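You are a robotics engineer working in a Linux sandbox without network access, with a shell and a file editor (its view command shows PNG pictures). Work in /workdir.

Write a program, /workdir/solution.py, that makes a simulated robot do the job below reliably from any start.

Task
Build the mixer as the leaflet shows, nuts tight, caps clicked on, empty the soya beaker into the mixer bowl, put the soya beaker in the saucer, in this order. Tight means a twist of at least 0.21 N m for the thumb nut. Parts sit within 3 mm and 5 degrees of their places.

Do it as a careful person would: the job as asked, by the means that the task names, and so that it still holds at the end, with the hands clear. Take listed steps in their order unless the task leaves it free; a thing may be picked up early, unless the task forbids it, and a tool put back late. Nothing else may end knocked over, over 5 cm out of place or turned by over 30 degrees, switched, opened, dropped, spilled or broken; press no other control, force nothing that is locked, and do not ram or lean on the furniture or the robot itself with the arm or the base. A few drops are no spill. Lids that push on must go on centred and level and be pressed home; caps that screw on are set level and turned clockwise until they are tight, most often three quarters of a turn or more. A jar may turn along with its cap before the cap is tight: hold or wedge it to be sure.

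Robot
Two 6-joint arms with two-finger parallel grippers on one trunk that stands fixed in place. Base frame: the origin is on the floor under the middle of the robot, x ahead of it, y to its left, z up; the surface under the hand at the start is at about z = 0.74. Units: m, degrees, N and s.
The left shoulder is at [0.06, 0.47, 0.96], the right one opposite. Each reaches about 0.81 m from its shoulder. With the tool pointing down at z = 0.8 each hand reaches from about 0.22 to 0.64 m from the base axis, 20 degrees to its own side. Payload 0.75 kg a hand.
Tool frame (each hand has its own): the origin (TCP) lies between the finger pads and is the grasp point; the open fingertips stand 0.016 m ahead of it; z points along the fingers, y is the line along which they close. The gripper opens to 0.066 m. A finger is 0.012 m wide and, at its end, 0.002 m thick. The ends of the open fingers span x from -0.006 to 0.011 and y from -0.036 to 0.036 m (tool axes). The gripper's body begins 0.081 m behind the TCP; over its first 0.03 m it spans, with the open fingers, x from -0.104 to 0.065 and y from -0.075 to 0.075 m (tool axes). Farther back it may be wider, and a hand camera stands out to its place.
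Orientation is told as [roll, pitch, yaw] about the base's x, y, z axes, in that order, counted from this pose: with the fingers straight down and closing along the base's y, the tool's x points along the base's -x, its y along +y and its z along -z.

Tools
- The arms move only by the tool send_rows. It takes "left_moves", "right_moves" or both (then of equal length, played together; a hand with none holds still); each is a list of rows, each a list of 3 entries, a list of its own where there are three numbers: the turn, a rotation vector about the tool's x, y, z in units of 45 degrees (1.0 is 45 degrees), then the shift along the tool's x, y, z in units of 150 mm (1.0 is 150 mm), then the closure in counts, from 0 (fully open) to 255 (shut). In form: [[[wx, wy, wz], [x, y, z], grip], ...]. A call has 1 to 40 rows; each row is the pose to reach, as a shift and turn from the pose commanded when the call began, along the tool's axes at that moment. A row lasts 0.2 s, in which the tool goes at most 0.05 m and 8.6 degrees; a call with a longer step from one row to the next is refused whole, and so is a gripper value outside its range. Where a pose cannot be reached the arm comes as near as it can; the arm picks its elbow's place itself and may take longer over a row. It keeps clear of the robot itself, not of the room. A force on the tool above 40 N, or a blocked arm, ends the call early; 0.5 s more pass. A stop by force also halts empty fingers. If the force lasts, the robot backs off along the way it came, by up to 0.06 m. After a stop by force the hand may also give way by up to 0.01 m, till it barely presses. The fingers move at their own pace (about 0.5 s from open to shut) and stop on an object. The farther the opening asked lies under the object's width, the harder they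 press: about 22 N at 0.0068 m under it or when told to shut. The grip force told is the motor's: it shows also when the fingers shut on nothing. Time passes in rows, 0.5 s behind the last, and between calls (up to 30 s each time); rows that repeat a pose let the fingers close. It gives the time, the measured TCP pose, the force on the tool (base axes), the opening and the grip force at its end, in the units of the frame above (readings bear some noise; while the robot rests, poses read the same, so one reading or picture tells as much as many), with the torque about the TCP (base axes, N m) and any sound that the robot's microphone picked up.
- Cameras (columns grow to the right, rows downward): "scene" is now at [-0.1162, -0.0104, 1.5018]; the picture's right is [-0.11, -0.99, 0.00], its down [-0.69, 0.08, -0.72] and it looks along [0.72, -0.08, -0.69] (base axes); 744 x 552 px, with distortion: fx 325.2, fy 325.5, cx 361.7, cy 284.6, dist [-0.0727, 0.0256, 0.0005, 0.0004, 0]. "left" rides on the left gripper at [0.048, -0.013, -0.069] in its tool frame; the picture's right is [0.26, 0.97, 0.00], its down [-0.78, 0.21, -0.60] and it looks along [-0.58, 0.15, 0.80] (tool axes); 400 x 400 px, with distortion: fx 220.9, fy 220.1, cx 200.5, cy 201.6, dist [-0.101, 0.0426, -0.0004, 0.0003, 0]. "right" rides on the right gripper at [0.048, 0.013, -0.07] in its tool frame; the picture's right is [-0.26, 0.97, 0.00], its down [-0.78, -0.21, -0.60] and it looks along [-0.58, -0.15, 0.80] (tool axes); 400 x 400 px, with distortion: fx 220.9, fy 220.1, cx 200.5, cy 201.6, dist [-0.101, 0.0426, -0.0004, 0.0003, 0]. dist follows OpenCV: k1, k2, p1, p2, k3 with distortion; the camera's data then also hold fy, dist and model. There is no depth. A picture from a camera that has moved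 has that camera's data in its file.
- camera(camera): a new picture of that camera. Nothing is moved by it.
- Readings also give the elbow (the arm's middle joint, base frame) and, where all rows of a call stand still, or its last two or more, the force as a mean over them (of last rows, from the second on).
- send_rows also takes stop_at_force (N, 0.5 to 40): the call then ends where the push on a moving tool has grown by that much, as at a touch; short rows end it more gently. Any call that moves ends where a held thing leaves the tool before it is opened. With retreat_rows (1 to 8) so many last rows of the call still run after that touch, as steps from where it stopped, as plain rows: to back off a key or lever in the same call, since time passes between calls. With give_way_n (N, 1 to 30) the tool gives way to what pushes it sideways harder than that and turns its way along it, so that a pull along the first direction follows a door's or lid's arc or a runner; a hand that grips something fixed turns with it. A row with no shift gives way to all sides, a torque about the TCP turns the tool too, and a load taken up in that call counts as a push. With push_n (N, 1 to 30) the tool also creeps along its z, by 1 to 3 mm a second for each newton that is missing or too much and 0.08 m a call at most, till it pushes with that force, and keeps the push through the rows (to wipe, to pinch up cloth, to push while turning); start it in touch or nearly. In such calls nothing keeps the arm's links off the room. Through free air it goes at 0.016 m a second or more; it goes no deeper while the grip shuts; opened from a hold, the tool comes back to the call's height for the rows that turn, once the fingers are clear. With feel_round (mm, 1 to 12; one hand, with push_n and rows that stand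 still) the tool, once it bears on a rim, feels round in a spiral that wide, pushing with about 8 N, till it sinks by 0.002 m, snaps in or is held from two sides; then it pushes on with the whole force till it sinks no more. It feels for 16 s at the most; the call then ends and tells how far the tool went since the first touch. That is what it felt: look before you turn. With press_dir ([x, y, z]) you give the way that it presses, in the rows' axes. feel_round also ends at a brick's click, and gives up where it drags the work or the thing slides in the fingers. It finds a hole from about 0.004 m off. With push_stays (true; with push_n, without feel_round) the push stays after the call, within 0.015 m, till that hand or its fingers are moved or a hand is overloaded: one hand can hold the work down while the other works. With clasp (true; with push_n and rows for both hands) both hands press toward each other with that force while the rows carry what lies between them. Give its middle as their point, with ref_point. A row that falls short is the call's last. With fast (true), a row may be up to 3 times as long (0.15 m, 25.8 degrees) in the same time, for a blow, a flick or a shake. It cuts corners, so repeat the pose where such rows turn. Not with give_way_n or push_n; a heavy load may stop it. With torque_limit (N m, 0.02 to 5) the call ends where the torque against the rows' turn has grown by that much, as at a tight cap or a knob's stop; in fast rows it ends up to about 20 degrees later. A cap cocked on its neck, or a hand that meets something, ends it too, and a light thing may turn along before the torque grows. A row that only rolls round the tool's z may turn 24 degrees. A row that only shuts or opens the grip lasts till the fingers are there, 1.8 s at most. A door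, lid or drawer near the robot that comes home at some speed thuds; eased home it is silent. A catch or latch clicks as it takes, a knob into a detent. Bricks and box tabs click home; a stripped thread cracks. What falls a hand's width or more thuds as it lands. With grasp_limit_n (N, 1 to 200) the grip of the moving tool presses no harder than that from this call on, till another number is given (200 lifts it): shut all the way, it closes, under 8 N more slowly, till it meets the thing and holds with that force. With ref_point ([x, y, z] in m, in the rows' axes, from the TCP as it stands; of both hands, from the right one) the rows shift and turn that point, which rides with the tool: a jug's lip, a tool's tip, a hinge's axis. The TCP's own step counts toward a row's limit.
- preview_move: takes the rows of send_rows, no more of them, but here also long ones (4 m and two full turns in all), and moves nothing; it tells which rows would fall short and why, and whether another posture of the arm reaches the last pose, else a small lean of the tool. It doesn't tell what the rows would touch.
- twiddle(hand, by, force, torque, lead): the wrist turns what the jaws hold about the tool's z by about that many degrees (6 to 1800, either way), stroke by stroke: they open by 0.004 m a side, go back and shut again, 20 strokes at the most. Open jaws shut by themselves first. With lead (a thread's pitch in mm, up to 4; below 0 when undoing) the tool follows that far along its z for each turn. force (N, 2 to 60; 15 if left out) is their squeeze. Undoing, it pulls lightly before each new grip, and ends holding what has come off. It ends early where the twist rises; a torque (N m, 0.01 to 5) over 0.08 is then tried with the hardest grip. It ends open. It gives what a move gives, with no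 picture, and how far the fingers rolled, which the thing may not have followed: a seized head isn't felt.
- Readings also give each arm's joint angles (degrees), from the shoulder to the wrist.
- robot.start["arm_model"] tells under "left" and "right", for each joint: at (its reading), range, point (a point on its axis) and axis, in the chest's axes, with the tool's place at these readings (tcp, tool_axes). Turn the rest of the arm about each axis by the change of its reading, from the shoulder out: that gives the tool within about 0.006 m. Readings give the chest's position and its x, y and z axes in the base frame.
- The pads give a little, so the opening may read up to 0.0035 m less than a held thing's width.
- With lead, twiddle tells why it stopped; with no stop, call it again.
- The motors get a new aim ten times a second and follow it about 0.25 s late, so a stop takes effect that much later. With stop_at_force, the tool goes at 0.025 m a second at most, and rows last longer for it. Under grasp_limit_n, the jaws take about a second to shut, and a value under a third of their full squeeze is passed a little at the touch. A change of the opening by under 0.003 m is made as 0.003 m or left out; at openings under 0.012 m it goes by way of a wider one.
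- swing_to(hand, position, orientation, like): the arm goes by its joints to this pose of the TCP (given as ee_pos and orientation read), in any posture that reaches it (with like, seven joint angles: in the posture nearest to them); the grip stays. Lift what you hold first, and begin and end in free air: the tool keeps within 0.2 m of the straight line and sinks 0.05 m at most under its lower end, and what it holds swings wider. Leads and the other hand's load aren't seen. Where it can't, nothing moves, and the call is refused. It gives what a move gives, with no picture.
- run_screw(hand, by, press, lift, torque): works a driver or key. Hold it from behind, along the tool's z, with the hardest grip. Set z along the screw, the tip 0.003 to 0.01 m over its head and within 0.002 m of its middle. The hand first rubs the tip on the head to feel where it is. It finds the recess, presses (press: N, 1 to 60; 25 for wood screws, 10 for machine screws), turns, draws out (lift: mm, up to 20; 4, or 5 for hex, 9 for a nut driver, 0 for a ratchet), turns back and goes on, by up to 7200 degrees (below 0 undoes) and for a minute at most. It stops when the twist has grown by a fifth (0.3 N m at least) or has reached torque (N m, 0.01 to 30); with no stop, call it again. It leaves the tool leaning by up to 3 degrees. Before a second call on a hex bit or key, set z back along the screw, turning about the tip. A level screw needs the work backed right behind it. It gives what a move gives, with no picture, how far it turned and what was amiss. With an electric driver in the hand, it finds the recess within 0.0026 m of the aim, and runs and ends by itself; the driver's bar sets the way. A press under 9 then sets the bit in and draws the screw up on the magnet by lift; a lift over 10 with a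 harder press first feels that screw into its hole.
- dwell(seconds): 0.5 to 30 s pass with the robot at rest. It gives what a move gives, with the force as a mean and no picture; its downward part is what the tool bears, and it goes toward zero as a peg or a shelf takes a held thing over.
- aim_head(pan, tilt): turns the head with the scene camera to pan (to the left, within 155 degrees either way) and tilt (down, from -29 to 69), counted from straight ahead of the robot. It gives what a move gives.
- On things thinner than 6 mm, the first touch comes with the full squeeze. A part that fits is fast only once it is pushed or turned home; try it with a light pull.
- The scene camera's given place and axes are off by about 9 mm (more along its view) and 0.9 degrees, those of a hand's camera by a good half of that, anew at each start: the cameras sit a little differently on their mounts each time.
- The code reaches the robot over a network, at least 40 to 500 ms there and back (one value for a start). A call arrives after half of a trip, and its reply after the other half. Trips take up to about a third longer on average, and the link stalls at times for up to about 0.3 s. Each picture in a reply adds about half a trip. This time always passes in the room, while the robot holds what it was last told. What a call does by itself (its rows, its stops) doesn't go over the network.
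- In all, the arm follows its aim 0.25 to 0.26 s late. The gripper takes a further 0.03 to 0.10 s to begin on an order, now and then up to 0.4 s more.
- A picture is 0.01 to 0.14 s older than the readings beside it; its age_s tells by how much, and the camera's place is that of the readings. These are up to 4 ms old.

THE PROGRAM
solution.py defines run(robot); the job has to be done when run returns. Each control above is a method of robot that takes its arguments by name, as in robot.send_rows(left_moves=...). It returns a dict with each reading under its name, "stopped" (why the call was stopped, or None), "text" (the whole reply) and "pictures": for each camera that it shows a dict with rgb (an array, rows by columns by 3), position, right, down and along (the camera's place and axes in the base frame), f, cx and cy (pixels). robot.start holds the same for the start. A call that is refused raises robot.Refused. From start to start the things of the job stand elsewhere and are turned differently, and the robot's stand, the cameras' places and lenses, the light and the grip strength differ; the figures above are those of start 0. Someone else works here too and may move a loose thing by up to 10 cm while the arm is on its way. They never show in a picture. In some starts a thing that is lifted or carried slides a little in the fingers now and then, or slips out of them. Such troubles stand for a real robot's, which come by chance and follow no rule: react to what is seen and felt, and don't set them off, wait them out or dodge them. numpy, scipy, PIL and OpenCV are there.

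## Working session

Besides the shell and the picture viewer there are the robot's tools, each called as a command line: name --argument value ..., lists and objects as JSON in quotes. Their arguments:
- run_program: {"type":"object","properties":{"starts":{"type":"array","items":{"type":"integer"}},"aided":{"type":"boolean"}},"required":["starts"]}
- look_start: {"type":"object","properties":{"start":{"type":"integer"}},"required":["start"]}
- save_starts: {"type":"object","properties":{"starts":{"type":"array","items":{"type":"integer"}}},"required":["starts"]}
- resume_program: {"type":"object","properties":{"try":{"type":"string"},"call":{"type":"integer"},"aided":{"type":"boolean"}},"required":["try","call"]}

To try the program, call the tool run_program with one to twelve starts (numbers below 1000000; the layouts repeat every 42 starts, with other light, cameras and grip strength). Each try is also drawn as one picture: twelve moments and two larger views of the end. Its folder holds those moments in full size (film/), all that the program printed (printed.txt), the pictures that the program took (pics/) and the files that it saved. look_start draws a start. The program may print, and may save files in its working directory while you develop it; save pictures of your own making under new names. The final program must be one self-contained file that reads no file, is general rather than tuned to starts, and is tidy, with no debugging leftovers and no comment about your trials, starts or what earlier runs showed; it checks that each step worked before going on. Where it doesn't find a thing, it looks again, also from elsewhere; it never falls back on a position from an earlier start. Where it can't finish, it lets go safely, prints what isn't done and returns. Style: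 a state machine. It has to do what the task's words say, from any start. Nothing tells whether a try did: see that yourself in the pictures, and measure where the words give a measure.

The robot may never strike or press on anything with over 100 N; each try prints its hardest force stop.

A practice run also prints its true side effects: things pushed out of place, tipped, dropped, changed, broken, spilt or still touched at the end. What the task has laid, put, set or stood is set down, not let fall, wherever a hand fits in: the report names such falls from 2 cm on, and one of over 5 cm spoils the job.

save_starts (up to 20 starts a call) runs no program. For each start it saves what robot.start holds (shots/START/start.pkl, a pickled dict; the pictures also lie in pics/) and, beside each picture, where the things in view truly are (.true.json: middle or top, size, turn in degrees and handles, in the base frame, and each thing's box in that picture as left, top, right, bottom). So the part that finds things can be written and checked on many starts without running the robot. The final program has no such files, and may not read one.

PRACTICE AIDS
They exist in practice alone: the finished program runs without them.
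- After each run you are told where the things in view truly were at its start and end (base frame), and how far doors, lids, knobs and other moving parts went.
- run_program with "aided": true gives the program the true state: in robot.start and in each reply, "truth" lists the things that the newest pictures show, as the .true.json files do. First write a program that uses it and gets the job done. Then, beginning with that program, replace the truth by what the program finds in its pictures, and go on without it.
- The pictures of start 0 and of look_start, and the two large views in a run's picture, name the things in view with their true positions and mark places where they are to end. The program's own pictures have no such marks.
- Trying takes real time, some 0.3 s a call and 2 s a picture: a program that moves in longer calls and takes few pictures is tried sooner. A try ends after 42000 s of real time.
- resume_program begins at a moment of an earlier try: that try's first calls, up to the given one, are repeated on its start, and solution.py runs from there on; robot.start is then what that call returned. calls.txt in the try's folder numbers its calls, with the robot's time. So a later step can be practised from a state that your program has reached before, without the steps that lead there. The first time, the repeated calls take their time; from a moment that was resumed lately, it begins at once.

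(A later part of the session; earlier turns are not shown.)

```bash
cd /workdir && cat src/k_seat.py src/l_walk.py src/m_pour.py
```

```text
# ---------------------------------------------------------------------------
# Fitting a held part onto a pin or into a hole, tightening nuts, pressing caps home
# ---------------------------------------------------------------------------

# Where a part belongs: its pose on a parent, the height over that pose at which it first has to
# find its way in, the height from which it comes down, and how high it may stay when let go.
Seat = namedtuple("Seat", "parent local entry rise proud")

SEARCH = [np.zeros(3)] * 2 + [rot_z(a * DEG)[:, 0] * r * MM for r, turns in
                              ((1.2, (0, 180, 60, 240, 120, 300)), (0, (0,)), (2.3, range(30, 1100, 135)))
                              for a in turns]
PITCH = 1.25 * MM


class Fitting:
    """Brings the part in a hand down to its seat."""

    def __init__(self, hand, seat, plan):
        self.hand, self.seat, self.thing = hand, seat, hand.held
        self.local = inv(seat.parent.pose) @ plan.target
        self.tool_axes = (plan.target @ plan.grasp.held)[:3, :3]
        self.offset, self.rattles = np.zeros(3), 0

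    @property
    def foot(self):
        return self.thing.local[:3, 3]

    @property
    def height(self):
        return (self.thing.pose - self.seat.parent.pose @ self.local)[2, 3]

    @property
    def engaged(self):
        """Whether the part is already on its pin or in its hole."""
        off = (self.thing.pose - self.seat.parent.pose @ self.local)[:3, 3]
        return norm(off[:2]) < 4 * MM and off[2] < self.seat.entry - 3 * MM

    def goal(self, height):
        """The tool's pose that holds the part upright at a height over its seat."""
        seated = self.seat.parent.pose @ self.local
        R = seated[:3, :3] if self.thing.kind.period else self.tool_axes @ self.thing.local[:3, :3]
        return pose(rot_between(R[:, 2], UP) @ R, seated[:3, 3] + self.offset + UP * height) @ inv(self.thing.local)

    def look(self):
        return self.hand.look(self.seat.parent, self.thing, others=2)

    def approach(self):
        hand, seat = self.hand, self.seat
        hand.travel(self.goal(seat.rise + 0.02))
        self.look()
        hand.move(self.goal(seat.rise + 0.006))
        hand.check()
        self.look()
        if seat.rise > seat.entry + MM:
            hand.settle(self.goal(seat.rise + HOVER), self.foot, across=1.2 * MM, tries=3)
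            hand.move(self.goal(seat.entry + HOVER), 0.008, contact=True)
            hand.check()
            self.look()

    def find_way_in(self, entry, depth=7 * MM):
        """Pecks at the entry, on and then around where it is seen, until the part sinks in."""
        hand, middle = self.hand, self.offset
        for count, offset in enumerate(SEARCH):
            self.offset = middle + offset
            hand.settle(self.goal(entry), self.foot, across=0.7 * MM, along=2 * MM, tries=4, hover=HOVER)
            hand.dip(self.foot, self.height - entry + depth)
            hand.check()
            self.pecked(entry)
            if self.height < max(entry - 0.5 * depth, 1.5 * MM):
                self.offset = middle + offset / 2
                return True
            hand.dip(self.foot, -HOVER)
            if count % 2 == 0:
                self.look()
        return False

    def pecked(self, entry):
        pass

    def sink(self):
        """Goes on down till the part is home or something stops it."""
        hand, proud = self.hand, self.seat.proud
        while self.height > proud + 6 * MM:
            aim = max(self.height - 20 * MM, proud)
            hand.move(self.goal(aim), 0.008, contact=True)
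            hand.check()
            if self.height > aim + 4 * MM:
                break
        for push in (5 * MM, 10 * MM):
            hand.dip(self.foot, np.clip(self.height - proud + 2 * MM, 0, 5 * MM) + push)
            hand.check()
            if self.height < proud:
                break
        hand.relax()

    def rattle(self, reach, turn, bearing=6 * MM):
        """Bears lightly on the part and sways it to and fro through the middle of its play."""
        hand, path = self.hand, []
        goal = self.goal(self.height - bearing)
        foot = apply(goal, self.foot)
        for k in range(25):
            sway = rot_z(k * 10 * DEG + self.rattles)[:, 0] * reach * np.sin(k * np.pi / 3)
            R = rot_z(turn * np.sin(k * np.pi / 4))
            path.append(hand.readings_for(pose(R, foot - R @ foot + sway) @ goal))
        self.rattles += 1
        hand.follow(path, contact=True)
        hand.check()

    def work_down(self):
        """Works the part down past every ledge on its way. True if it gets home."""
        for _ in range(6):
            self.sink()
            if self.height < self.seat.proud + 0.5 * MM:
                return True
            self.rattle(6 * MM, 2.5 * DEG * bool(self.thing.kind.period))
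        return False

    def turn_along(self, stand):
        """Turns the part, and the shaft with it, till it lies along the stand."""
        self.look()
        turn = wrap(heading(stand.pose[:, 0]) - heading(self.thing.pose[:, 0]), np.pi)
        if abs(turn) > 1.5 * DEG:
            self.seat.parent.local = self.seat.parent.local @ pose(rot_z(turn))
            self.seat.parent.loosen(variances(0, [0, 0, 3]))
            self.hand.move(self.hand.pose @ self.thing.local @ pose(rot_z(turn)) @ inv(self.thing.local), contact=True)

    def let_go(self):
        """Leaves the part on its parent, draws back and looks at it."""
        hand, thing, seat = self.hand, self.thing, self.seat
        height = max(self.height, 0)
        hand.let_go()
        R = self.local[:3, :3] if thing.kind.period else np.eye(3)
        thing.reset(seat.parent, pose(R, seat.local[:3, 3] + UP * height / 2),
                    variances([0.6, 0.6, 1 + height / MM], [0.4, 0.4, 2]))
        hand.withdraw()
        return hand.look(seat.parent, thing)


def tighten(hand, nut, seat):
    """Runs a nut down its thread stroke by stroke and then pulls it tight. True if it bears the twist."""
    stand, axis_point = seat.parent, np.array([0, 0, 12 * MM])
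    height = np.clip((nut.local - seat.local)[2, 3], 0, 7 * MM)

    def over_nut(above, roll):
        T = raised(pose(TOOL_DOWN, apply(stand.pose, seat.local[:3, 3])), height + 19 * MM + above)
        for _ in range(2):
            T = T @ pose(rot_z(roll - hand.readings_for(T)[5]))
        return T

    def roll(by, step, **options):
        start, count = hand.command.copy(), int(abs(by) / step) + 1
        sinking = np.eye(6)[1] * -PITCH / (2 * np.pi) / hand.levers(axis_point)[2, 1] * bool(options)
        return hand.send([start + (np.eye(6)[5] + sinking) * by * (k + 1) / count for k in range(count)], **options)

    hand.set_grip(0.042)
    hand.travel(over_nut(0.03, -150 * DEG))
    for stroke in range(14):
        hand.look(stand, nut, others=1)
        if stroke == 0:
            hand.settle(over_nut(0.03, -150 * DEG), axis_point, across=1.5 * MM, along=5 * MM, tries=2)
            hand.move(over_nut(0, -150 * DEG), 0.01)
        hand.settle(over_nut(0, -150 * DEG), axis_point, across=1.2 * MM, along=1.2 * MM, tries=3)
        hand.check()
        hand.set_grip(0, 2)
        if not 0.022 < hand.gap < 0.03:
            hand.set_grip(0.042, 2)
            raise Setback("the fingers did not close on the nut")
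        if height > 6 * MM:
            hand.dip(axis_point, 4 * MM)
        start = hand.q[5]
        roll(295 * DEG, 12 * DEG, torque_limit=0.15)
        stopped, turned, twist = hand.stopped, hand.q[5] - start, 0.0
        height = max(0.0, height - turned / (2 * np.pi) * PITCH)
        while stopped and hand.command[5] < hand.HIGHEST[5] and hand.q[5] - start - turned < 15 * DEG and twist < 0.42:
            hand.ramp(hand.command + np.eye(6)[5] * 3 * DEG, 1, 2)
            twist = max(twist, -hand.twist)
        hand.relax()
        hand.set_grip(0.042, 2)
        nut.local = raised(nut.local, height - (nut.local - seat.local)[2, 3])
        nut.loosen(variances([0, 0, 1.0], 0))
        if twist > 0.36:
            hand.withdraw()
            hand.look(stand, nut)
            return (nut.local - seat.local)[2, 3] < 2 * MM
        roll(-150 * DEG - hand.q[5], 22 * DEG)
        hand.check()
        hand.look(nut, others=0)
        height = np.clip((nut.local - seat.local)[2, 3], 0, 7 * MM)
    hand.withdraw()
    return False


def press(hand, cap):
    """Presses on a cap with the fingertips, harder and harder till it clicks. True if it does."""
    obstacles, options = hand.world.obstacles(cap), []

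    def on_top(R, above):
        return pose(R, apply(cap.pose, UP * cap.shape.corners[:, 2].max()) + UP * above - R @ TIP)

    for yaw, lean in itertools.product(range(0, 360, 20), (0, -8, 8, -15, 15)):
        T = on_top(rot_z(yaw * DEG) @ rot_y(lean * DEG) @ TOOL_DOWN, 0)
        if hand.clearance(obstacles, raised(T, -8 * MM), 5 * MM) > 3 * MM:
            options.append((hand.strain(T) + hand.strain(raised(T, 0.03)) + hand.view_cost(T) + (lean / 10) ** 2, T))
    R = min(options, key=first, default=(0, hand.home))[1][:3, :3]
    hand.set_grip(0.03)
    hand.travel(on_top(R, 0.028))
    hand.move(on_top(R, 0.01))
    if not hand.look(cap.parent, cap) and not hand.look(cap):
        raise Setback("the %s does not show on its pin" % cap.name)
    hand.set_grip(5 * MM, 2)
    hand.settle(on_top(R, 0), TIP, across=0.8 * MM, hover=HOVER)
    hand.dip(TIP, 2 * HOVER)
    hand.heard, touch = "", apply(hand.pose, TIP)
    for force in range(6, 35, 4):
        hand.bear(hand.q, -UP * force, TIP)
        if "click" in hand.heard or hand.stopped or norm((apply(hand.pose, TIP) - touch)[:2]) > 6 * MM:
            break
    clicked = "click" in hand.heard
    hand.relax(4)
    hand.lift(0.02)
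    hand.set_grip(0.03)
    cap.loosen(variances([0, 0, 4], 0))
    hand.look(cap.parent, cap)
    return clicked
# ---------------------------------------------------------------------------
# Walking the stand, by its posts, to where the right hand can work on it from straight above
# ---------------------------------------------------------------------------

# A pull on the post at one end (1 or -1) by a way on the table, and the stand's places (x, y, heading) on it.
Drag = namedtuple("Drag", "end way places")
POST = POST_X * MM
PLATE = np.array([0.145, 0.075])
TRAIL = 0.24
DRAGS = np.array([(end, bearing * DEG, length) for end in (1, -1) for bearing in range(0, 360, 15)
                  for length in (0.025, 0.045, 0.07, 0.1, 0.14, 0.18)])


def along(angles):
    return np.stack([np.cos(angles), np.sin(angles)], -1)


def place_of(T):
    return np.r_[T[:2, 3], heading(T[:, 0])]


def pose_at(place):
    return pose(rot_z(place[2]), np.r_[place[:2], TABLE_Z])


def dragged(places, end, bearing, length):
    """Where the stand gets to: it follows the pulled post as a trailer does."""
    pointing = places[..., 2] + np.pi * (end < 0)
    post = places[..., :2] + POST * along(pointing) + along(bearing) * length[..., None]
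    off = wrap(pointing - bearing)
    turn = 2 * np.arctan(np.tan(off / 2) * np.exp(-length / TRAIL)) - off
    return np.concatenate([post - POST * along(pointing + turn), (places[..., 2] + turn)[..., None]], -1)


def plate_distances(places, points):
    """How far the points lie outside the stand's plate, for each of its places."""
    off, axis = points - places[..., None, :2], along(places[..., None, 2])
    beyond = np.abs(np.stack([(off * axis).sum(-1), (off * axis[..., ::-1] * [-1, 1]).sum(-1)], -1)) - PLATE
    return np.linalg.norm(np.maximum(beyond, 0), axis=-1)


def unhandiness(places, left, right):
    """How badly places suit the work: both posts are for the right hand, the middle for the left as well."""
    posts = places[..., None, :2] + POST * along(places[..., None, 2]) * [[1], [-1]]
    reach = np.linalg.norm(posts - right.shoulder[:2], axis=-1)
    across = np.linalg.norm(places[..., :2] - left.shoulder[:2], axis=-1)
    excess = [(reach - 0.515) / 0.03, (reach - 0.54) / 0.008, (0.31 - posts[..., 0]) / 0.02, (across[..., None] - 0.68) / 0.04]
    return sum((np.maximum(term, 0) ** 2).sum(-1) for term in excess)


def pull_costs(hand, posts, bearing):
    """How awkward it is to pull posts; an arm reaches less far for a pull along itself."""
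    off = posts - hand.shoulder[:2]
    radial = np.abs((unit(off) * along(bearing)).sum(-1))
    beyond = np.linalg.norm(off, axis=-1) - (0.72 - 0.07 * soft(radial, 0.5, 1))
    return np.where((beyond < 0) & (posts[..., 0] > 0.27), soft(beyond, -0.06, 0), np.inf)


def plan_walks(hands, stand):
    """Walks, best first, as their cost, their drags and the things that have to make way."""
    world, walks = stand.world, [(unhandiness(place_of(stand.pose), *hands), [], [])]
    things = [thing for thing in world.standing(stand) if thing.loose]
    outlines = []
    for thing in things:
        points = apply(thing.pose, thing.shape.cloud)
        points = points[points[:, 2] < TABLE_Z + 0.14, :2]
        outlines.append(points[np.unique(np.round(points / 0.02), axis=0, return_index=True)[1]].astype(np.float32))
    bother = np.array([{"bridge": 3, "bowl": 4}.get(thing.name, 1.5) if thing.kind.pinches else 1e3 for thing in things])
    beam = [(0.0, place_of(stand.pose), [], np.zeros(len(things), bool))]
    end, bearing, length = DRAGS.T
    for _ in range(4):
        steps = []
        for spent, place, drags, hit in beam:
            places = np.stack([dragged(place, end, bearing, length * share) for share in (0, 0.25, 0.5, 0.75, 1)], 1)
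            posts = places[..., :2] + POST * along(places[..., 2]) * end[:, None, None]
            axial = np.cos(place[2] - bearing) * end
            cost = spent + 1 + 3 * length + 0.7 * np.abs(axial) ** 3 + np.min(
                [pull_costs(hand, posts, bearing[:, None]).max(1) for hand in hands], 0)
            corners = places[:, -1, 0] - np.abs(along(places[:, -1, 2])) @ PLATE
            for k in np.flatnonzero(np.isfinite(cost) & (axial > -0.55) & (corners > world.table[0, 0] + 0.01)):
                steps.append([cost[k] + 2 * np.log1p(unhandiness(places[k, -1], *hands)), cost[k], hit,
                              drags + [Drag(end[k], along(bearing[k]) * length[k], places[k])]])
        steps = sorted(steps, key=first)[:2500]
        swept = np.array([step[3][-1].places[1:] for step in steps], np.float32).reshape(-1, 4, 3)
        room = np.array([plate_distances(swept, outline).min((1, 2)) for outline in outlines]).T
        beam, taken = [], set()
        for step, hit in zip(steps, room < 0.02):
            step[2] = step[2] | hit
            step[0] += step[2] @ bother
        for rank, spent, hit, drags in sorted(steps, key=first):
            place = drags[-1].places[-1]
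            walks.append((spent + hit @ bother + unhandiness(place, *hands), drags, hit))
            cell = tuple(np.round(place / [0.02, 0.02, 0.15]))
            if rank < 1e3 and cell not in taken and len(beam) < 60:
                taken.add(cell)
                beam.append((spent, place, drags, hit))
    return [(cost, drags, list(itertools.compress(things, hit)))
            for cost, drags, hit in sorted(walks, key=first)[:300] if cost < 1e3]


def plan_pull(hands, stand, drag, *gone):
    """The hand and the tool's first pose for a drag, with the post crossing a finger that pushes it; or None."""
    obstacles, options = stand.world.obstacles(stand, *gone), []
    post, way = apply(stand.pose, [POST * drag.end, 0, 0]), np.r_[drag.way, 0]
    for skew_angle, side, lean, height in itertools.product(range(-45, 46, 15), (0, 180), (30, 45, 58), (0.06, 0.085)):
        for sign in (1, -1):
            R = rot_z(heading(way) + (90 + side + skew_angle) * DEG) @ rot_y(sign * lean * DEG) @ TOOL_DOWN
            T = pose(R, post + UP * height - R @ [PAD_X, 0, -2 * MM])
            poses = np.array([backed(T, 0.05)] + [nudged(T, np.r_[way * share, 0, 0, 0]) for share in (0, 0.33, 0.66, 1)])
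            for hand in hands:
                cost = hand.strain(poses).max() + 0.3 * hand.view_cost(T) + (skew_angle / 40) ** 2 + 10 * height
                options.append((cost, hand, poses))
    for cost, hand, poses in sorted(options, key=first):
        if cost < 12 and all(hand.clearance(obstacles, T, 0.034) > 0.012 for T in poses):
            far_posts = [pose_at(place) @ pose(p=(-POST * drag.end, 0, 0)) for place in drag.places[[0, 0, 2, 2, 4]]]
            if all(hand.clearance(Obstacles([(BARE_POST, far)], -1), T, 0.034) > 0.012 for far, T in zip(far_posts, poses)):
                return hand, poses[1]
    return None


def pull(hand, stand, drag, grasp):
    """Takes the post and draws it along, pushing harder only as long as it lags."""
    local = inv(stand.pose) @ grasp
    hand.set_grip(0.034)
    for back in (0.05, 0.025):
        (hand.travel if back > 0.03 else hand.move)(backed(stand.pose @ local, back))
        if not hand.look(stand) and not hand.look(stand):
            raise Setback("the stand is not where it was seen")
    hand.move(stand.pose @ local, 0.01)
    hand.settle(stand.pose @ local, across=2 * MM, along=3 * MM, lean=2 * DEG, tries=2)
    hand.check()
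    hand.set_grip(0, 2)
    try:
        if not 3 * MM < hand.gap < 12 * MM:
            raise Setback("the fingers did not close on the post")
        start, force, way = hand.pose, np.zeros(3), np.r_[drag.way, 0]
        for _ in range(8 + int(norm(way) / 0.01)):
            done = (hand.pose - start)[:3, 3] @ unit(way)
            if done > norm(way) - 4 * MM or hand.stopped or hand.gap < 3 * MM:
                break
            aim = nudged(start, np.r_[unit(way) * min(done + 0.02, norm(way)), 0, 0, 0])
            hand.bear(hand.readings_for(aim), force, np.zeros(3))
            force = force + 220 * (aim - hand.pose)[:3, 3] * [1, 1, 0]
            force *= min(1, 28 / max(norm(force), 1))
        hand.relax(3)
        moved = (hand.pose - start)[:2, 3]
        place = dragged(place_of(stand.pose), np.array(drag.end), np.array(heading(moved)), np.array(norm(moved)))
        A = np.eye(6)
        A[:3, 3:] = skew(np.r_[along(place[2]) * POST * drag.end, 0])
        stand.reset(stand.estimator, pose_at(place), A @ variances([4, 4, 0.2], [0.05, 0.05, 1.5 + 25 * norm(moved)]) @ A.T)
    finally:
        hand.set_grip(0.04, 2)
        hand.withdraw(0.05)
# ---------------------------------------------------------------------------
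# Pouring from the beaker into the bowl, beside the bridge
# ---------------------------------------------------------------------------

# A way to pour: the side of the bridge, the slant at which the beaker tips toward it, the lip's last
# height on the stand, and the last tilt.
Pour = namedtuple("Pour", "side slant height tilt")
POURS = [Pour(*values) for values in itertools.product(
    (1, -1), np.arange(-105, 106, 15) * DEG, np.array([100, 113, 126, 140]) * MM, np.array([105, 116]) * DEG)]
LIP = np.array([27.9, 0, 85]) * MM
SPINS = np.array([pose(rot_z(angle * DEG)) for angle in range(0, 360, 15)])


def pouring_poses(way, shares=(0, 0.22, 0.42, 0.56, 0.7, 0.85, 1)):
    """The beaker's poses on the stand, with its x toward the lip. Its wall stays above the bowl's rim."""
    toward = rot_z(way.slant - way.side * np.pi / 2)
    lip = np.array([-0.022 * toward[0, 0], 0.052 * way.side, 0])
    to_rim = lip @ toward[:, 0] + np.sqrt((lip @ toward[:, 0]) ** 2 + 0.088 ** 2 - lip @ lip)
    poses = []
    for tilt in way.tilt * np.array(shares):
        R, overhang = toward @ rot_y(tilt), min(LIP[2] * np.cos(tilt), to_rim / np.tan(tilt + 1e-6))
        poses.append(pose(R, lip + UP * max(way.height, 0.1 + overhang) - R @ LIP))
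    return np.array(poses)


def clear_pours(hand, beaker, stand, hold):
    """Pours that keep clear of the mixer, best first and one for each heading of the tool:
    the cost, the way, the hold's spin and the tool's first pose."""
    obstacles, headings = beaker.world.obstacles(beaker), set()
    beakers = stand.pose @ np.array([pouring_poses(way) for way in POURS])
    tools = beakers[:, None] @ (SPINS @ hold)[None, :, None]
    jumps = np.abs(np.diff(hand.readings_for(tools), axis=2)).max((2, 3))
    costs = hand.strain(tools).mean(2) + np.where(jumps < 55 * DEG, jumps, np.inf)
    costs += np.array([[40 * (way.height - 0.1) + 2 * (116 * DEG - way.tilt)] for way in POURS])
    for k, spin in zip(*np.unravel_index(np.argsort(costs, None)[:(costs < 8).sum()], costs.shape)):
        poses = tools[k, spin]
        facing = round(heading(poses[0][:, 1]) / (15 * DEG))
        if facing not in headings and all(hand.clearance(obstacles, T, 0.056, False) > 8 * MM for T in poses[::-1]):
            if all(obstacles.clearance(beaker.shape, T) > 6 * MM for T in beakers[k]):
                headings.add(facing)
                yield costs[k, spin], POURS[k], SPINS[spin], poses[0]


def pouring_starts(hand, beaker, stand):
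    """The beaker's poses before a pour, and a function that costs the tool's poses there; None if it can't pour."""
    holds = {round(grasp.held[2, 0], 2): grasp.held for grasp in grasps(beaker.kind, beaker.pose) if grasp.lean > 35}
    pours = [entry for hold in holds.values() for entry in clear_pours(hand, beaker, stand, hold)]
    if not pours:
        return None
    costs, axes = np.array([entry[0] for entry in pours]), np.array([entry[3][:3, :3].ravel() for entry in pours])

    def cost(tools):
        alike = tools[..., :3, :3].reshape(*tools.shape[:-2], 9) @ axes.T > 1 + 2 * np.cos(3 * DEG)
        return np.where(alike, costs, np.inf).min(-1)

    _, way, spin, _ = min(pours, key=first)
    return beaker.kind.alike(stand.pose @ pouring_poses(way)[0] @ spin), cost


def pour(hand, stand):
    """Tips the beaker slowly over the bowl, shakes it a little, and rights it again."""
    beaker = hand.held
    for _, way, spin, start in clear_pours(hand, beaker, stand, inv(beaker.local)):
        if hand.route(start):
            break
    else:
        raise Setback("the beaker can't be poured as it is held")
    shares = np.r_[0:0.4:0.07, 0.42:1:0.02, 1]

    def tools():
        return stand.pose @ pouring_poses(way, shares) @ spin @ inv(beaker.local)

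    hand.travel(tools()[0])
    hand.look(stand, beaker)
    lip = apply(beaker.local @ inv(spin), LIP)
    for part in np.split(np.arange(len(shares)), [1, 6, 14]):
        hand.follow(list(hand.readings_for(tools()[part]).repeat(1 + (part[0] > 5), 0)))
        hand.check()
        hand.settle(tools()[part[-1]], lip, across=3 * MM, along=3 * MM, lean=3 * DEG, tries=1)
    path = hand.readings_for(tools())
    hand.follow([path[k] for k in (-1, -1, -4, -1, -4, -1, -1, -1, -1)] + list(path[:6:-3]) + list(path[6::-1]))
    hand.check()


def shows_beans(view, beaker):
    """Whether the beaker's floor shows anything but its own plain colour; None if it can't be seen."""
    floor = np.array([rot_z(a * DEG)[:, 0] * r * MM + UP * 6 * MM for r in range(0, 20, 2) for a in range(0, 360, 15)])
    pixels, shown = view.pixels_of(apply(beaker.pose, floor))
    shown &= ~beaker.shape.hides(apply(inv(beaker.pose), view.pose[:3, 3]), floor, -2 * MM)
    if shown.mean() < 0.6:
        return None
    return sample(view.looks(MATERIALS.index("orange")), pixels[None, shown]).mean() < 0.9
```

```bash
cd /workdir && cat src/i_hand.py src/j_carry.py
```

```text
# ---------------------------------------------------------------------------
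# The hands: looking, travelling, taking hold and letting go
# ---------------------------------------------------------------------------

PAD_X = 1.5 * MM
TIP = np.array([4, 0, 16]) * MM
VIEWING_TURNS = [rot_z(yaw * DEG) @ rot_y(lean * DEG) @ rot_x(tip * DEG) @ TOOL_DOWN
                 for yaw in range(0, 360, 15) for lean in range(-45, 61, 15) for tip in (0, -20, 20)]


def backed(T, distance):
    return T @ pose(p=(0, 0, -distance))


# A way to take a thing: the tool's pose in the thing's frame as it is held, and as the fingers come in.
Grasp = namedtuple("Grasp", "held entry pinch lean")


def grasps(kind, T, rough=False):
    """The ways to pinch a thing that lies at T. Rough ones may also come in tipped to a side."""
    upright, back = T[:3, :3], inv(T)
    if not kind.period and abs(T[2, 2]) < 0.99:
        upright = upright @ rot_z(heading(T[2, :2]))
    for pinch in kind.pinches:
        y, point = upright @ pinch.closing, T[:3, 3] + upright @ pinch.point
        if pinch.rough <= rough and abs(y[2] - (pinch.closing[2] if abs(pinch.closing[2]) < 0.5 else 0)) < 0.12:
            down, pads = unit(y * y[2] - UP), pose(p=[-PAD_X, 0, -pinch.depth])
            for lean, tip in itertools.product(pinch.leans, (0, -11, 11) if pinch.rough else (0,)):
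                z = down * np.cos(lean * DEG) + cross(y, down) * np.sin(lean * DEG)
                at = back @ pose(np.column_stack([cross(y, z), y, z]), point)
                yield Grasp(at @ pads, at @ pose(rot_x(tip * DEG)) @ pads, pinch, np.hypot(lean, 4 * tip))


class Hand(Arm):
    def __init__(self, robot, world, side):
        super().__init__(robot, world.estimator, side)
        self.world, self.parked = world, True
        self.home = pose(TOOL_DOWN, [0.33, -0.42 * self.sign, 1.08])

    def wake(self):
        """Goes to its resting place and finds out how its camera is mounted."""
        self.swing(self.home)
        self.read(self.robot.dwell(seconds=1))
        self.camera = Camera(self)
        for gap in (0.066, 0.03, 0.066):
            self.set_grip(gap, 2)
            self.camera.calibrate()

    # Looking

    def look(self, *wanted, others=3):
        """Takes a picture and fits the wanted things in it, and the largest others. True if all wanted showed."""
        view = self.view = self.camera.shoot()
        sizes = {}
        for thing in self.world.things:
            if thing.known and thing not in wanted and not thing.held and thing.name != "leaflet":
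                shown = view.pixels_of(apply(thing.pose, thing.shape.edges[::12, :3]))[1]
                sizes[thing] = shown.mean() * np.sqrt(thing.shape.radius) / norm(thing.middle - view.pose[:3, 3]) ** 2
        largest = [thing for thing in sorted(sizes, key=sizes.get, reverse=True)[:others] if sizes[thing] > 0.3]
        self.seen = {thing: observe(view, thing, thing in wanted) for thing in [*largest, *wanted]}
        return all(self.seen[thing] for thing in wanted)

    def viewpoints(self, point, distance, sight=-UP, high=False):
        """Tool poses with their costs, best first, from which the camera sees a point, as nearly along sight
        as may be. High ones keep away from wherever a thing might stand."""
        ray = self.camera.local[:3, :3] @ unit([0, -0.15, 1])
        spot = self.camera.local[:3, 3] + ray * distance
        poses = np.array([pose(R, point - R @ spot) for R in VIEWING_TURNS])
        costs = self.strain(poses) + (np.arccos(np.minimum(poses[:, :3, :3] @ ray @ sight, 1)) / (30 * DEG)) ** 2
        costs += 0.1 * np.abs(self.readings_for(poses) - self.q).sum(1)
        if high:
            costs[(poses[:, 2, 3] < TABLE_Z + 0.19) | (poses[:, 0, 3] > 0.56)] = np.inf
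        obstacles = self.world.obstacles()
        screens = [(thing.shape, inv(thing.pose)) for thing in self.world.standing()
                   if thing.shape.distance(apply(inv(thing.pose), [point]), 1.0) > 0]
        for k in np.argsort(costs)[:np.isfinite(costs).sum()]:
            eye = apply(poses[k], self.camera.local[:3, 3])
            hidden = not high and any(shape.hides(apply(back, eye), apply(back, [point + unit(eye - point) * 0.015]),
                                                  4 * MM)[0] for shape, back in screens)
            if not hidden and self.clearance(obstacles, poses[k], self.OPENING) > 0.024:
                yield costs[k], poses[k]

    def peer(self, point, distance, sight=-UP, high=False, wanted=()):
        """Goes where the camera sees the point, and looks. Returns the view."""
        for _, T in itertools.islice(self.viewpoints(point, distance, sight, high), 15):
            if self.route(T):
                self.travel(T)
                if self.grip:
                    self.set_grip(self.OPENING)
                self.look(*wanted)
                return self.view
        raise NoViewpoint("the %s hand finds no place to look from" % self.side)

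    def view_cost(self, T):
        """Grows as the camera sees the fingertips more from the side than from above."""
        sight = T[..., 2, :3] @ unit([-0.048, 0, 0.08])
        return (np.maximum(0, np.arccos(np.clip(-sight, -1, 1)) - 35 * DEG) / (25 * DEG)) ** 2

    # Travelling

    def clearance(self, obstacles, T, gap=None, load=True):
        shape = hand_shape(round((self.gap if gap is None else gap) / MM))
        least = obstacles.clearance(shape, T)
        if T[0, 3] < 0.42 and T[2, 3] < 1.0:
            x, y, z = apply(self.chain(self.readings_for(T))[0], shape.cloud).T
            ahead_of_trunk = np.minimum(x - 0.178, np.hypot(x - 0.06, np.abs(y) - 0.47) - 0.195)
            least = min(least, np.maximum(ahead_of_trunk, z - 0.84).min())
        if T[2, 2] > -0.95 and T[2, 3] - T[2, 2] * self.HAND < TABLE_Z + 0.24:
            _, axes, points = self.chain(self.readings_for(T))
            forearm = pose(np.column_stack([cross(axes[1], axes[3]), axes[1], axes[3]]), points[3])
            least = min(least, obstacles.clearance(FOREARM, forearm))
        if self.held and load:
            least = min(least, obstacles.clearance(self.held.shape, T @ self.held.local))
        return least

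    def keeps_clear(self, obstacles, path, margin):
        return all(self.clearance(obstacles, self.tool_at(q)) > margin for q in path)

    def way_up(self, obstacles, T, height):
        """Readings from T up to a height with room to spare; drawn back, in or off the wall if need be."""
        margin = min(5 * MM, self.clearance(obstacles, T) - MM)
        inward = unit((self.shoulder - T[:3, 3]) * [1, 1, 0])
        for back, pull, aside in ((0, 0, 0), (0, 0.02, 0), (0, 0.05, 0), (0, 0, 0.03), (0.035, 0, 0), (0, 0.09, 0),
                                  (0.035, 0.05, 0), (0.02, 0, 0.06), (0, 0.15, 0)):
            foot = backed(T, back)
            top = pose(T[:3, :3], foot[:3, 3] + [0, aside, max(0, height - foot[2, 3])] + inward * pull)
            if self.solve(top, -2 * DEG) is not None and self.clearance(obstacles, top) > 0.022:
                legs = self.straight(foot, start=T), self.straight(top, start=foot)
                if all(legs) and self.keeps_clear(obstacles, legs[0] + legs[1], margin):
                    return [self.readings_for(T)] + legs[0] * (1 + bool(back)) + legs[1]
        return None

    def joint_ways(self, a, b):
        """Ways between two postures by the joints: the direct one, then some that swerve from the wall."""
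        for swerve in np.outer([0, 10 * DEG, 20 * DEG], np.eye(6)[0]):
            corners, path = [a, a + swerve, b + swerve, b], []
            for p, q in zip(corners, corners[1:]):
                count = int(np.ceil(np.abs((q - p) * [0.6, 0.6, 0.5, 0.25, 0.25, 0.15]).max() / 0.02))
                path += [p + (q - p) * (k + 1) / count for k in range(count)]
            yield path + [b]

    def level_ways(self, A, B):
        """Ways between two tool poses on which a vessel stays level, turning either way round."""
        gap = B[:3, :3] @ A[:3, :3].T
        yaw = np.arctan2(gap[1, 0] - gap[0, 1], gap[0, 0] + gap[1, 1])
        rest = rot_log(rot_z(-yaw) @ gap)
        for bulge, turn in itertools.product((0, 0.08, -0.08, 0.16, 0.24), (yaw, yaw - np.copysign(2 * np.pi, yaw))):
            shares = np.linspace(0, 1, 2 + int(max(norm((B - A)[:3, 3]) + 2 * abs(bulge), 0.2 * abs(turn)) / 0.02))
            poses = np.array([pose(rot_z(turn * s) @ rot_exp(rest * s) @ A[:3, :3], (A + (B - A) * s)[:3, 3]) for s in shares])
            poses[:, :2, 3] += unit(poses[:, :2, 3] - self.shoulder[:2]) * bulge * np.sin(np.pi * shares)[:, None]
            path = self.readings_for(poses)
            if ((path > self.LOWEST - 2 * DEG) & (path < self.HIGHEST + 2 * DEG)).all() and (
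                    np.abs(np.diff(path, axis=0)).max() < 25 * DEG):
                yield list(path[1:])

    def route(self, goal):
        """Legs of readings that lead clear of everything to goal, or None."""
        start, obstacles = self.pose, self.world.obstacles()
        gap = pose_gap(goal, start)
        if norm(gap[:3]) + 0.15 * norm(gap[3:]) < 0.09:
            path = self.straight(goal, 0.012)
            margin = min(8 * MM, self.clearance(obstacles, start) - MM, self.clearance(obstacles, goal) - MM)
            if path and self.keeps_clear(obstacles, path, margin):
                return [path]
        ends = []
        for height in np.arange(min(start[2, 3], goal[2, 3]), 1.16, 0.025):
            up = self.way_up(obstacles, start, height)
            down = up and self.way_up(obstacles, goal, height)
            if down:
                level = self.held and self.held.kind.vessel
                ways = self.level_ways(*map(self.tool_at, (up[-1], down[-1]))) if level else self.joint_ways(up[-1], down[-1])
                ends.append((up, ways, down))
                across = next(ways, None)
                if across and self.keeps_clear(obstacles, across, 0.02):
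                    return [up[1:], across, down[-2::-1]]
        for up, ways, down in ends:
            for across in ways:
                if self.keeps_clear(obstacles, across, 0.018):
                    return [up[1:], across, down[-2::-1]]
        return None

    def park(self):
        if not self.parked:
            self.travel(self.home)
            self.parked = True

    def travel(self, goal):
        """Goes clear of everything to goal. The other hand makes way first."""
        self.other.park()
        self.parked = False
        legs = self.route(goal) if self.solve(goal) is not None else None
        if legs is None:
            raise Setback("no clear way for the %s hand" % self.side)
        stride = 1 if self.held and self.held.name == "beaker" else 2
        self.follow([q for leg in legs for q in leg[stride - 1:-1:stride] + leg[-1:] * 2])
        self.check()

    def check(self):
        """Raises a setback if the last move was cut short or the load is gone."""
        if self.held and self.gap < self.held_gap - max(3 * MM, 0.2 * self.held_gap):
            thing, self.held = self.held, None
            thing.attach(self.estimator)
            thing.known = False
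            raise Setback("the %s slipped out of the fingers" % thing.name)
        if self.stopped:
            raise Setback("the %s arm was stopped: %s" % (self.side, self.stopped))

    # Taking hold and letting go

    def access(self, T, pinch, around, everything):
        """The opening, the way back and the least clearance with which the tool can come in to T, or None."""
        for extra in (20 * MM, 13 * MM, 8 * MM)[2 * (pinch.width == HUB_WALL * MM):]:
            opening = min(self.OPENING, pinch.width + extra)
            least = self.clearance(around, T, opening, False)
            if least < 0.8 * MM:
                continue
            for distance in (0.02, 0.04, 0.06, 0.08, 0.1):
                above = backed(T, distance)
                if self.solve(above) is None or self.clearance(around, above, opening, False) < 3 * MM:
                    break
                if distance > 0.03 and self.clearance(everything, above, opening, False) > min(12 * MM, extra / 2):
                    return opening, distance, least
        return None

    def take(self, thing, grasp):
        """Closes the fingers on the thing, and tells the filter where that leaves it in the hand."""
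        pinch = self.pinch = grasp.pinch
        self.set_grip(0, 2)
        if abs(self.gap - pinch.width) > 4.5 * MM:
            self.set_grip(min(pinch.width + 12 * MM, self.OPENING), 2)
            thing.examined = False
            raise Setback("the fingers did not close on the %s as meant" % thing.name)
        local, R = inv(self.pose) @ thing.pose, inv(grasp.held)[:3, :3]
        if not thing.kind.period and not pinch.closing[2]:
            R = rot_between(R[:, 2], local[:3, 2] * [1, 0, 1]) @ R
        point = apply(grasp.held, [PAD_X, 0, pinch.depth])
        A = np.eye(6)
        A[:3, 3:] = skew(R @ point)
        thing.reset(self, pose(R, apply(local, point) * [1, 0, 1] - R @ point),
                    A @ variances([1.5, 0.5, 1.5], [1.5, 2.5, 1.5]) @ A.T)
        self.held, self.held_gap = thing, self.gap

    def let_go(self):
        thing, self.held = self.held, None
        thing.attach(self.estimator)
        self.set_grip(min(self.pinch.width + (7 if self.pinch.width == HUB_WALL * MM else 12) * MM, self.OPENING), 2)

    def lift(self, height):
        """Goes straight up, drawing in toward the shoulder where the reach asks for it."""
        inward = unit((self.shoulder - self.pose[:3, 3]) * [1, 1, 0])
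        goals = (nudged(self.pose, np.r_[UP + inward * share, 0, 0, 0] * height) for share in (0, 0.2, 0.5, 1))
        self.move(next((goal for goal in goals if self.straight(goal)), self.pose), 0.012)

    def withdraw(self, distance=0.035):
        """Draws the open fingers back along themselves."""
        if self.straight(backed(self.pose, distance)):
            self.move(backed(self.pose, distance), 0.012)
        else:
            self.lift(distance)
# ---------------------------------------------------------------------------
# Carrying: choosing a grasp that suits both ends of the way, picking up, setting down
# ---------------------------------------------------------------------------

Plan = namedtuple("Plan", "cost hand grasp opening back target")
LIFT = 0.035
HOVER = 4 * MM
HOPELESS = 25.0


def carrying_costs(hand, ways, start, targets, rise, finesse, extra=None):
    """How awkward it is for the arm to go with each grasp (rows) from start to each target (columns).
    extra gives a further cost for the tool's poses at the targets."""
    at_start = start @ np.array([way.entry for way in ways])
    cost = (0.5 * hand.strain(at_start) + 0.1 * hand.strain(raised(at_start, LIFT)) + 0.3 * hand.view_cost(at_start) +
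            [0.3 * (way.lean / 45) ** 2 + 0.5 * way.pinch.rough for way in ways])
    costs, some = np.full((len(ways), len(targets)), np.inf), np.isfinite(cost)
    at_end = targets[None] @ np.array([way.held for way in ways])[some, None]
    roll = hand.readings_for(at_end)[..., 5] - hand.readings_for(at_start[some])[:, None, 5]
    costs[some] = cost[some, None] + 0.05 * np.abs(roll) + finesse * (
        0.5 * hand.strain(at_end) + 0.5 * hand.strain(raised(at_end, rise)) + hand.view_cost(at_end) +
        2 * (1 + at_end[..., 2, 2])) + (extra(at_end) if extra else 0)
    return costs


def exit_room(hand, around, T, pinch, rise):
    """How near the hand comes to other things as it comes down to T, opens and draws back."""
    opening = min(pinch.width + 8 * MM, hand.OPENING)
    poses = [raised(T, height) for height in (0, rise / 2, rise)] + [backed(T, 0.025)]
    return min(hand.clearance(around, P, opening, False) for P in poses)


def carries_level(hand, A, B):
    """Whether the hand can get from A to B, high over the table, without tipping what it holds."""
    def top(T, height, pull):
        return pose(T[:3, :3], np.r_[T[:2, 3] + unit(hand.shoulder[:2] - T[:2, 3]) * pull, height])

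    return any(any(hand.level_ways(top(A, height, pull), top(B, height, pull)))
               for height in (0.98, 1.05) for pull in (0, 0.04))


def plan_carry(hands, thing, start, targets, rise, extra=None, rough=False, foresee=False):
    """The best way to take the thing from start to one of the targets, coming down from rise above it."""
    world, targets, ways = thing.world, np.array(targets), list(grasps(thing.kind, start, rough))
    if not ways:
        return None
    costs = np.array([carrying_costs(hand, ways, start, targets, rise, 0.4 if rough else 1, extra) for hand in hands])
    around, near_start = world.obstacles(thing), world.obstacles(thing, foresee=foresee)
    everything = world.obstacles(thing, foresee=foresee)
    everything.add(thing.shape, start)
    entries, exits, best = {}, {}, None
    for h, i, j in zip(*np.unravel_index(np.argsort(costs, None)[:np.isfinite(costs).sum()], costs.shape)):
        hand, way, cost = hands[h], ways[i], costs[h, i, j]
        if best and cost > best.cost or len(exits) > 500:
            break
        if (h, i) not in entries:
            entries[h, i] = hand.access(start @ way.entry, way.pinch, near_start, everything)
        if entries[h, i]:
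            end = targets[j] @ way.held
            key = h, way.pinch.width, np.round(end, 2).tobytes()
            if key not in exits:
                exits[key] = exit_room(hand, around, end, way.pinch, rise)
            opening, back, least = entries[h, i]
            cost += 0.3 * (soft(least, 6 * MM, 0) + soft(exits[key], 6 * MM, 0) + soft(opening - way.pinch.width, 0.02, 0))
            if exits[key] > 0.3 * MM and (not best or cost < best.cost) and (
                    not thing.kind.vessel or carries_level(hand, start @ way.held, end)):
                best = Plan(cost, hand, way, opening, back, targets[j])
    return best


def free_spots(thing, R, room_map, shoulder, most):
    """Poses, with their costs, in which the thing may be put aside, turned by R."""
    shape, xy = thing.shape, CELLS[::3, ::3].reshape(-1, 2)
    footprint = (shape.cloud[::max(1, len(shape.cloud) // 60)] - shape.centre) @ R[:2].T
    room = read_map(room_map, xy[:, None] + footprint).min(1)
    reach = np.linalg.norm(xy - shoulder[:2], axis=1)
    costs = 0.5 * ((reach - 0.42) / 0.12) ** 2 + 2 * soft(room, 0.05, 0.012) ** 2 + soft(xy[:, 0], 0.32, 0.26)
    costs[(room < 0.012) | (xy[:, 0] < 0.27) | (reach > 0.72)] = np.inf
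    for _ in range(most):
        k = costs.argmin()
        if np.isfinite(costs[k]):
            yield costs[k], resting_pose(shape, R, xy[k], TABLE_Z)
            costs[np.linalg.norm(xy - xy[k], axis=1) < 0.06] = np.inf


def ways_to_rest(thing):
    """Upright, and on its side as well unless it stands upright now; in every heading that matters."""
    kind = thing.kind
    turns = [rot_z(yaw * DEG) for yaw in range(0, round(kind.period / DEG) or 1, 15)]
    if kind.topples and thing.pose[2, 2] < 0.5:
        turns += [rot_z(yaw * DEG) @ ON_ITS_SIDE for yaw in range(0, 360, 30)]
    return turns


def plan_staging(hands, thing, finisher, targets, rise, extra=None):
    """The best way to put the thing where it is handier for the finishing hand to take it on to the targets.
    The plan's cost is that of both ways."""
    room_map, targets, spots = thing.world.room_map(thing), np.array(targets), []
    for R in ways_to_rest(thing):
        ways = list(grasps(thing.kind, pose(R)))
        for cost, T in free_spots(thing, R, room_map, finisher.shoulder, 60 if not thing.kind.period and R[2, 2] > 0.9 else 8):
            onward = carrying_costs(finisher, ways, T, targets[::1 if extra else 1 + len(targets) // 12], rise, 1, extra).min()
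            spots.append([cost + min(onward, HOPELESS - 5 * T[2, 2]), T, cost, False])
    for _ in range(12):
        spots = sorted(spots, key=first)[:150]
        poses = [(T, spot) for spot in spots for T in thing.kind.alike(spot[1])]
        plan = spots and plan_carry(hands, thing, thing.pose, [T for T, _ in poses], LIFT,
                                    lambda _: np.array([spot[0] for _, spot in poses]), rough=True)
        if not plan:
            return None
        spot = next(spot for T, spot in poses if (T == plan.target).all())
        if spot[3]:
            break
        onward = plan_carry([finisher], thing, spot[1], targets, rise, extra, foresee=True)
        cost = spot[2] + (onward.cost if onward else HOPELESS - 5 * spot[1][2, 2])
        plan, worse = plan._replace(cost=plan.cost + cost - spot[0]), cost > spot[0] + 0.7
        spot[0], spot[3] = cost, True
        if not worse:
            break
    return plan


def take_hold(thing, plan):
    """Brings the fingers round the thing, looking at it twice on the way, and closes them."""
    hand, planned = plan.hand, thing.pose

    def goal(back):
        return backed(thing.pose @ plan.grasp.entry, back)

    def confirm():
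        if not hand.look(thing, others=2) and not hand.look(thing, others=0):
            thing.known = False
            raise Setback("the %s is not where it was seen" % thing.name)
        if norm(thing.pose[:3, 3] - planned[:3, 3]) > 12 * MM:
            raise Setback("the %s lies elsewhere than planned for" % thing.name)

    hand.set_grip(plan.opening)
    hand.travel(goal(plan.back))
    confirm()
    hand.settle(goal(plan.back), across=2.5 * MM, along=8 * MM, lean=3 * DEG, tries=2)
    hand.move(goal(0.018))
    hand.check()
    confirm()
    hand.settle(goal(0.018), across=1.2 * MM, along=5 * MM, lean=1.5 * DEG, tries=3)
    hand.move(goal(0), 0.01)
    hand.settle(goal(0), across=1.2 * MM, along=1.0 * MM, lean=1.5 * DEG, tries=3)
    hand.check()
    hand.take(thing, plan.grasp)


def pick_up(thing, plan):
    hand, world, start = plan.hand, thing.world, thing.pose
    take_hold(thing, plan)
    if thing.name == "sleeve" and start[2, 2] > 0.9 and start[2, 3] > TABLE_Z + 4 * MM:
        world.pegs.append((PEG, start))
    hand.lift(LIFT)
    hand.check()
    hand.look(thing, others=1)


def resting_tool_pose(thing, target, tool_axes):
    """The tool's pose, near the planned turn tool_axes, that holds the thing as it would rest at target."""
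    R = target[:3, :3] if thing.kind.period else tool_axes @ thing.local[:3, :3]
    R = rot_between(R[:, 2], target[:3, 2]) @ R
    return pose(R, apply(target, thing.shape.centre) - R @ thing.shape.centre) @ inv(thing.local)


def set_down(hand, target, tool_axes, support=None):
    """Lowers what the hand holds till it rests at target, lets go and draws back."""
    thing, around = hand.held, [support] if support else []
    local = inv(support.pose) @ target if support else target

    def goal(height):
        return raised(resting_tool_pose(thing, support.pose @ local if support else local, tool_axes), height)

    hand.travel(goal(LIFT))
    if not hand.look(*around, thing) and support and support.missed:
        support.known = False
        raise Setback("the %s is not where it was seen" % support.name)
    hand.move(goal(HOVER + 2 * MM), 0.01)
    hand.check()
    foot = apply(thing.local, thing.shape.centre)
    hand.settle(goal(0), foot, across=2 * MM, along=3 * MM, lean=1.5 * DEG, tries=3, hover=HOVER + 2 * MM)
    for _ in range(3):
        aim = min(apply(hand.pose, foot)[2], apply(goal(0), foot)[2]) - 6 * MM
        hand.dip(foot, apply(hand.pose, foot)[2] - aim)
        hand.check()
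        if apply(hand.pose, foot)[2] > aim + 2.5 * MM:
            break
    hand.relax()
    hand.let_go()
    thing.reset(thing.estimator, resting_pose(thing.shape, rot_between(thing.pose[:3, 2], target[:3, 2]) @ thing.pose[:3, :3],
                                              thing.middle[:2], TABLE_Z + 3 * MM * bool(support)),
                variances([2.5, 2.5, 0.2 + bool(support)], [0.05, 0.05, 3]))
    hand.withdraw()
    thing.known = hand.look(thing)
    thing.examined = thing.known and target[2, 2] > 0.9


def easiest_target(hand, targets, support):
    """Of the poses in which the held thing may be set on a support, the one that suits the arm best, and the tool's axes."""
    obstacles = hand.world.obstacles(support)
    tools = np.array(targets) @ inv(hand.held.local)
    costs = hand.strain(tools) + hand.strain(raised(tools, LIFT)) + hand.view_cost(tools)
    for k in np.argsort(costs)[:np.isfinite(costs).sum()]:
        if exit_room(hand, obstacles, tools[k], hand.pinch, LIFT) > 0 and hand.route(raised(tools[k], LIFT)):
            return targets[k], tools[k][:3, :3]
    raise NoWay("the %s can't be set down as it is held" % hand.held.name)


def put_aside(hand):
    """Sets what the hand holds on a free spot, the same way up as it is held."""
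    thing, world = hand.held, hand.world
    room_map, obstacles, options = world.room_map(), world.obstacles(), []
    axis = thing.pose[:3, 2]
    level = UP if axis[2] > 0.7 or not thing.kind.topples else -UP if axis[2] < -0.7 else axis * [1, 1, 0]
    for yaw in range(0, 360, 20):
        R = rot_z(yaw * DEG) @ rot_between(axis, level) @ thing.pose[:3, :3]
        for cost, target in free_spots(thing, R, room_map, hand.shoulder, 12):
            T = target @ inv(thing.local)
            options.append((cost + hand.strain(T) + hand.strain(raised(T, LIFT)), target, T))
    for cost, target, T in sorted(options, key=first)[:60]:
        if cost < np.inf and exit_room(hand, obstacles, T, hand.pinch, LIFT) > 0 and hand.route(raised(T, LIFT)):
            return set_down(hand, target, T[:3, :3])
    raise Setback("there is no free spot for the %s" % thing.name)
```

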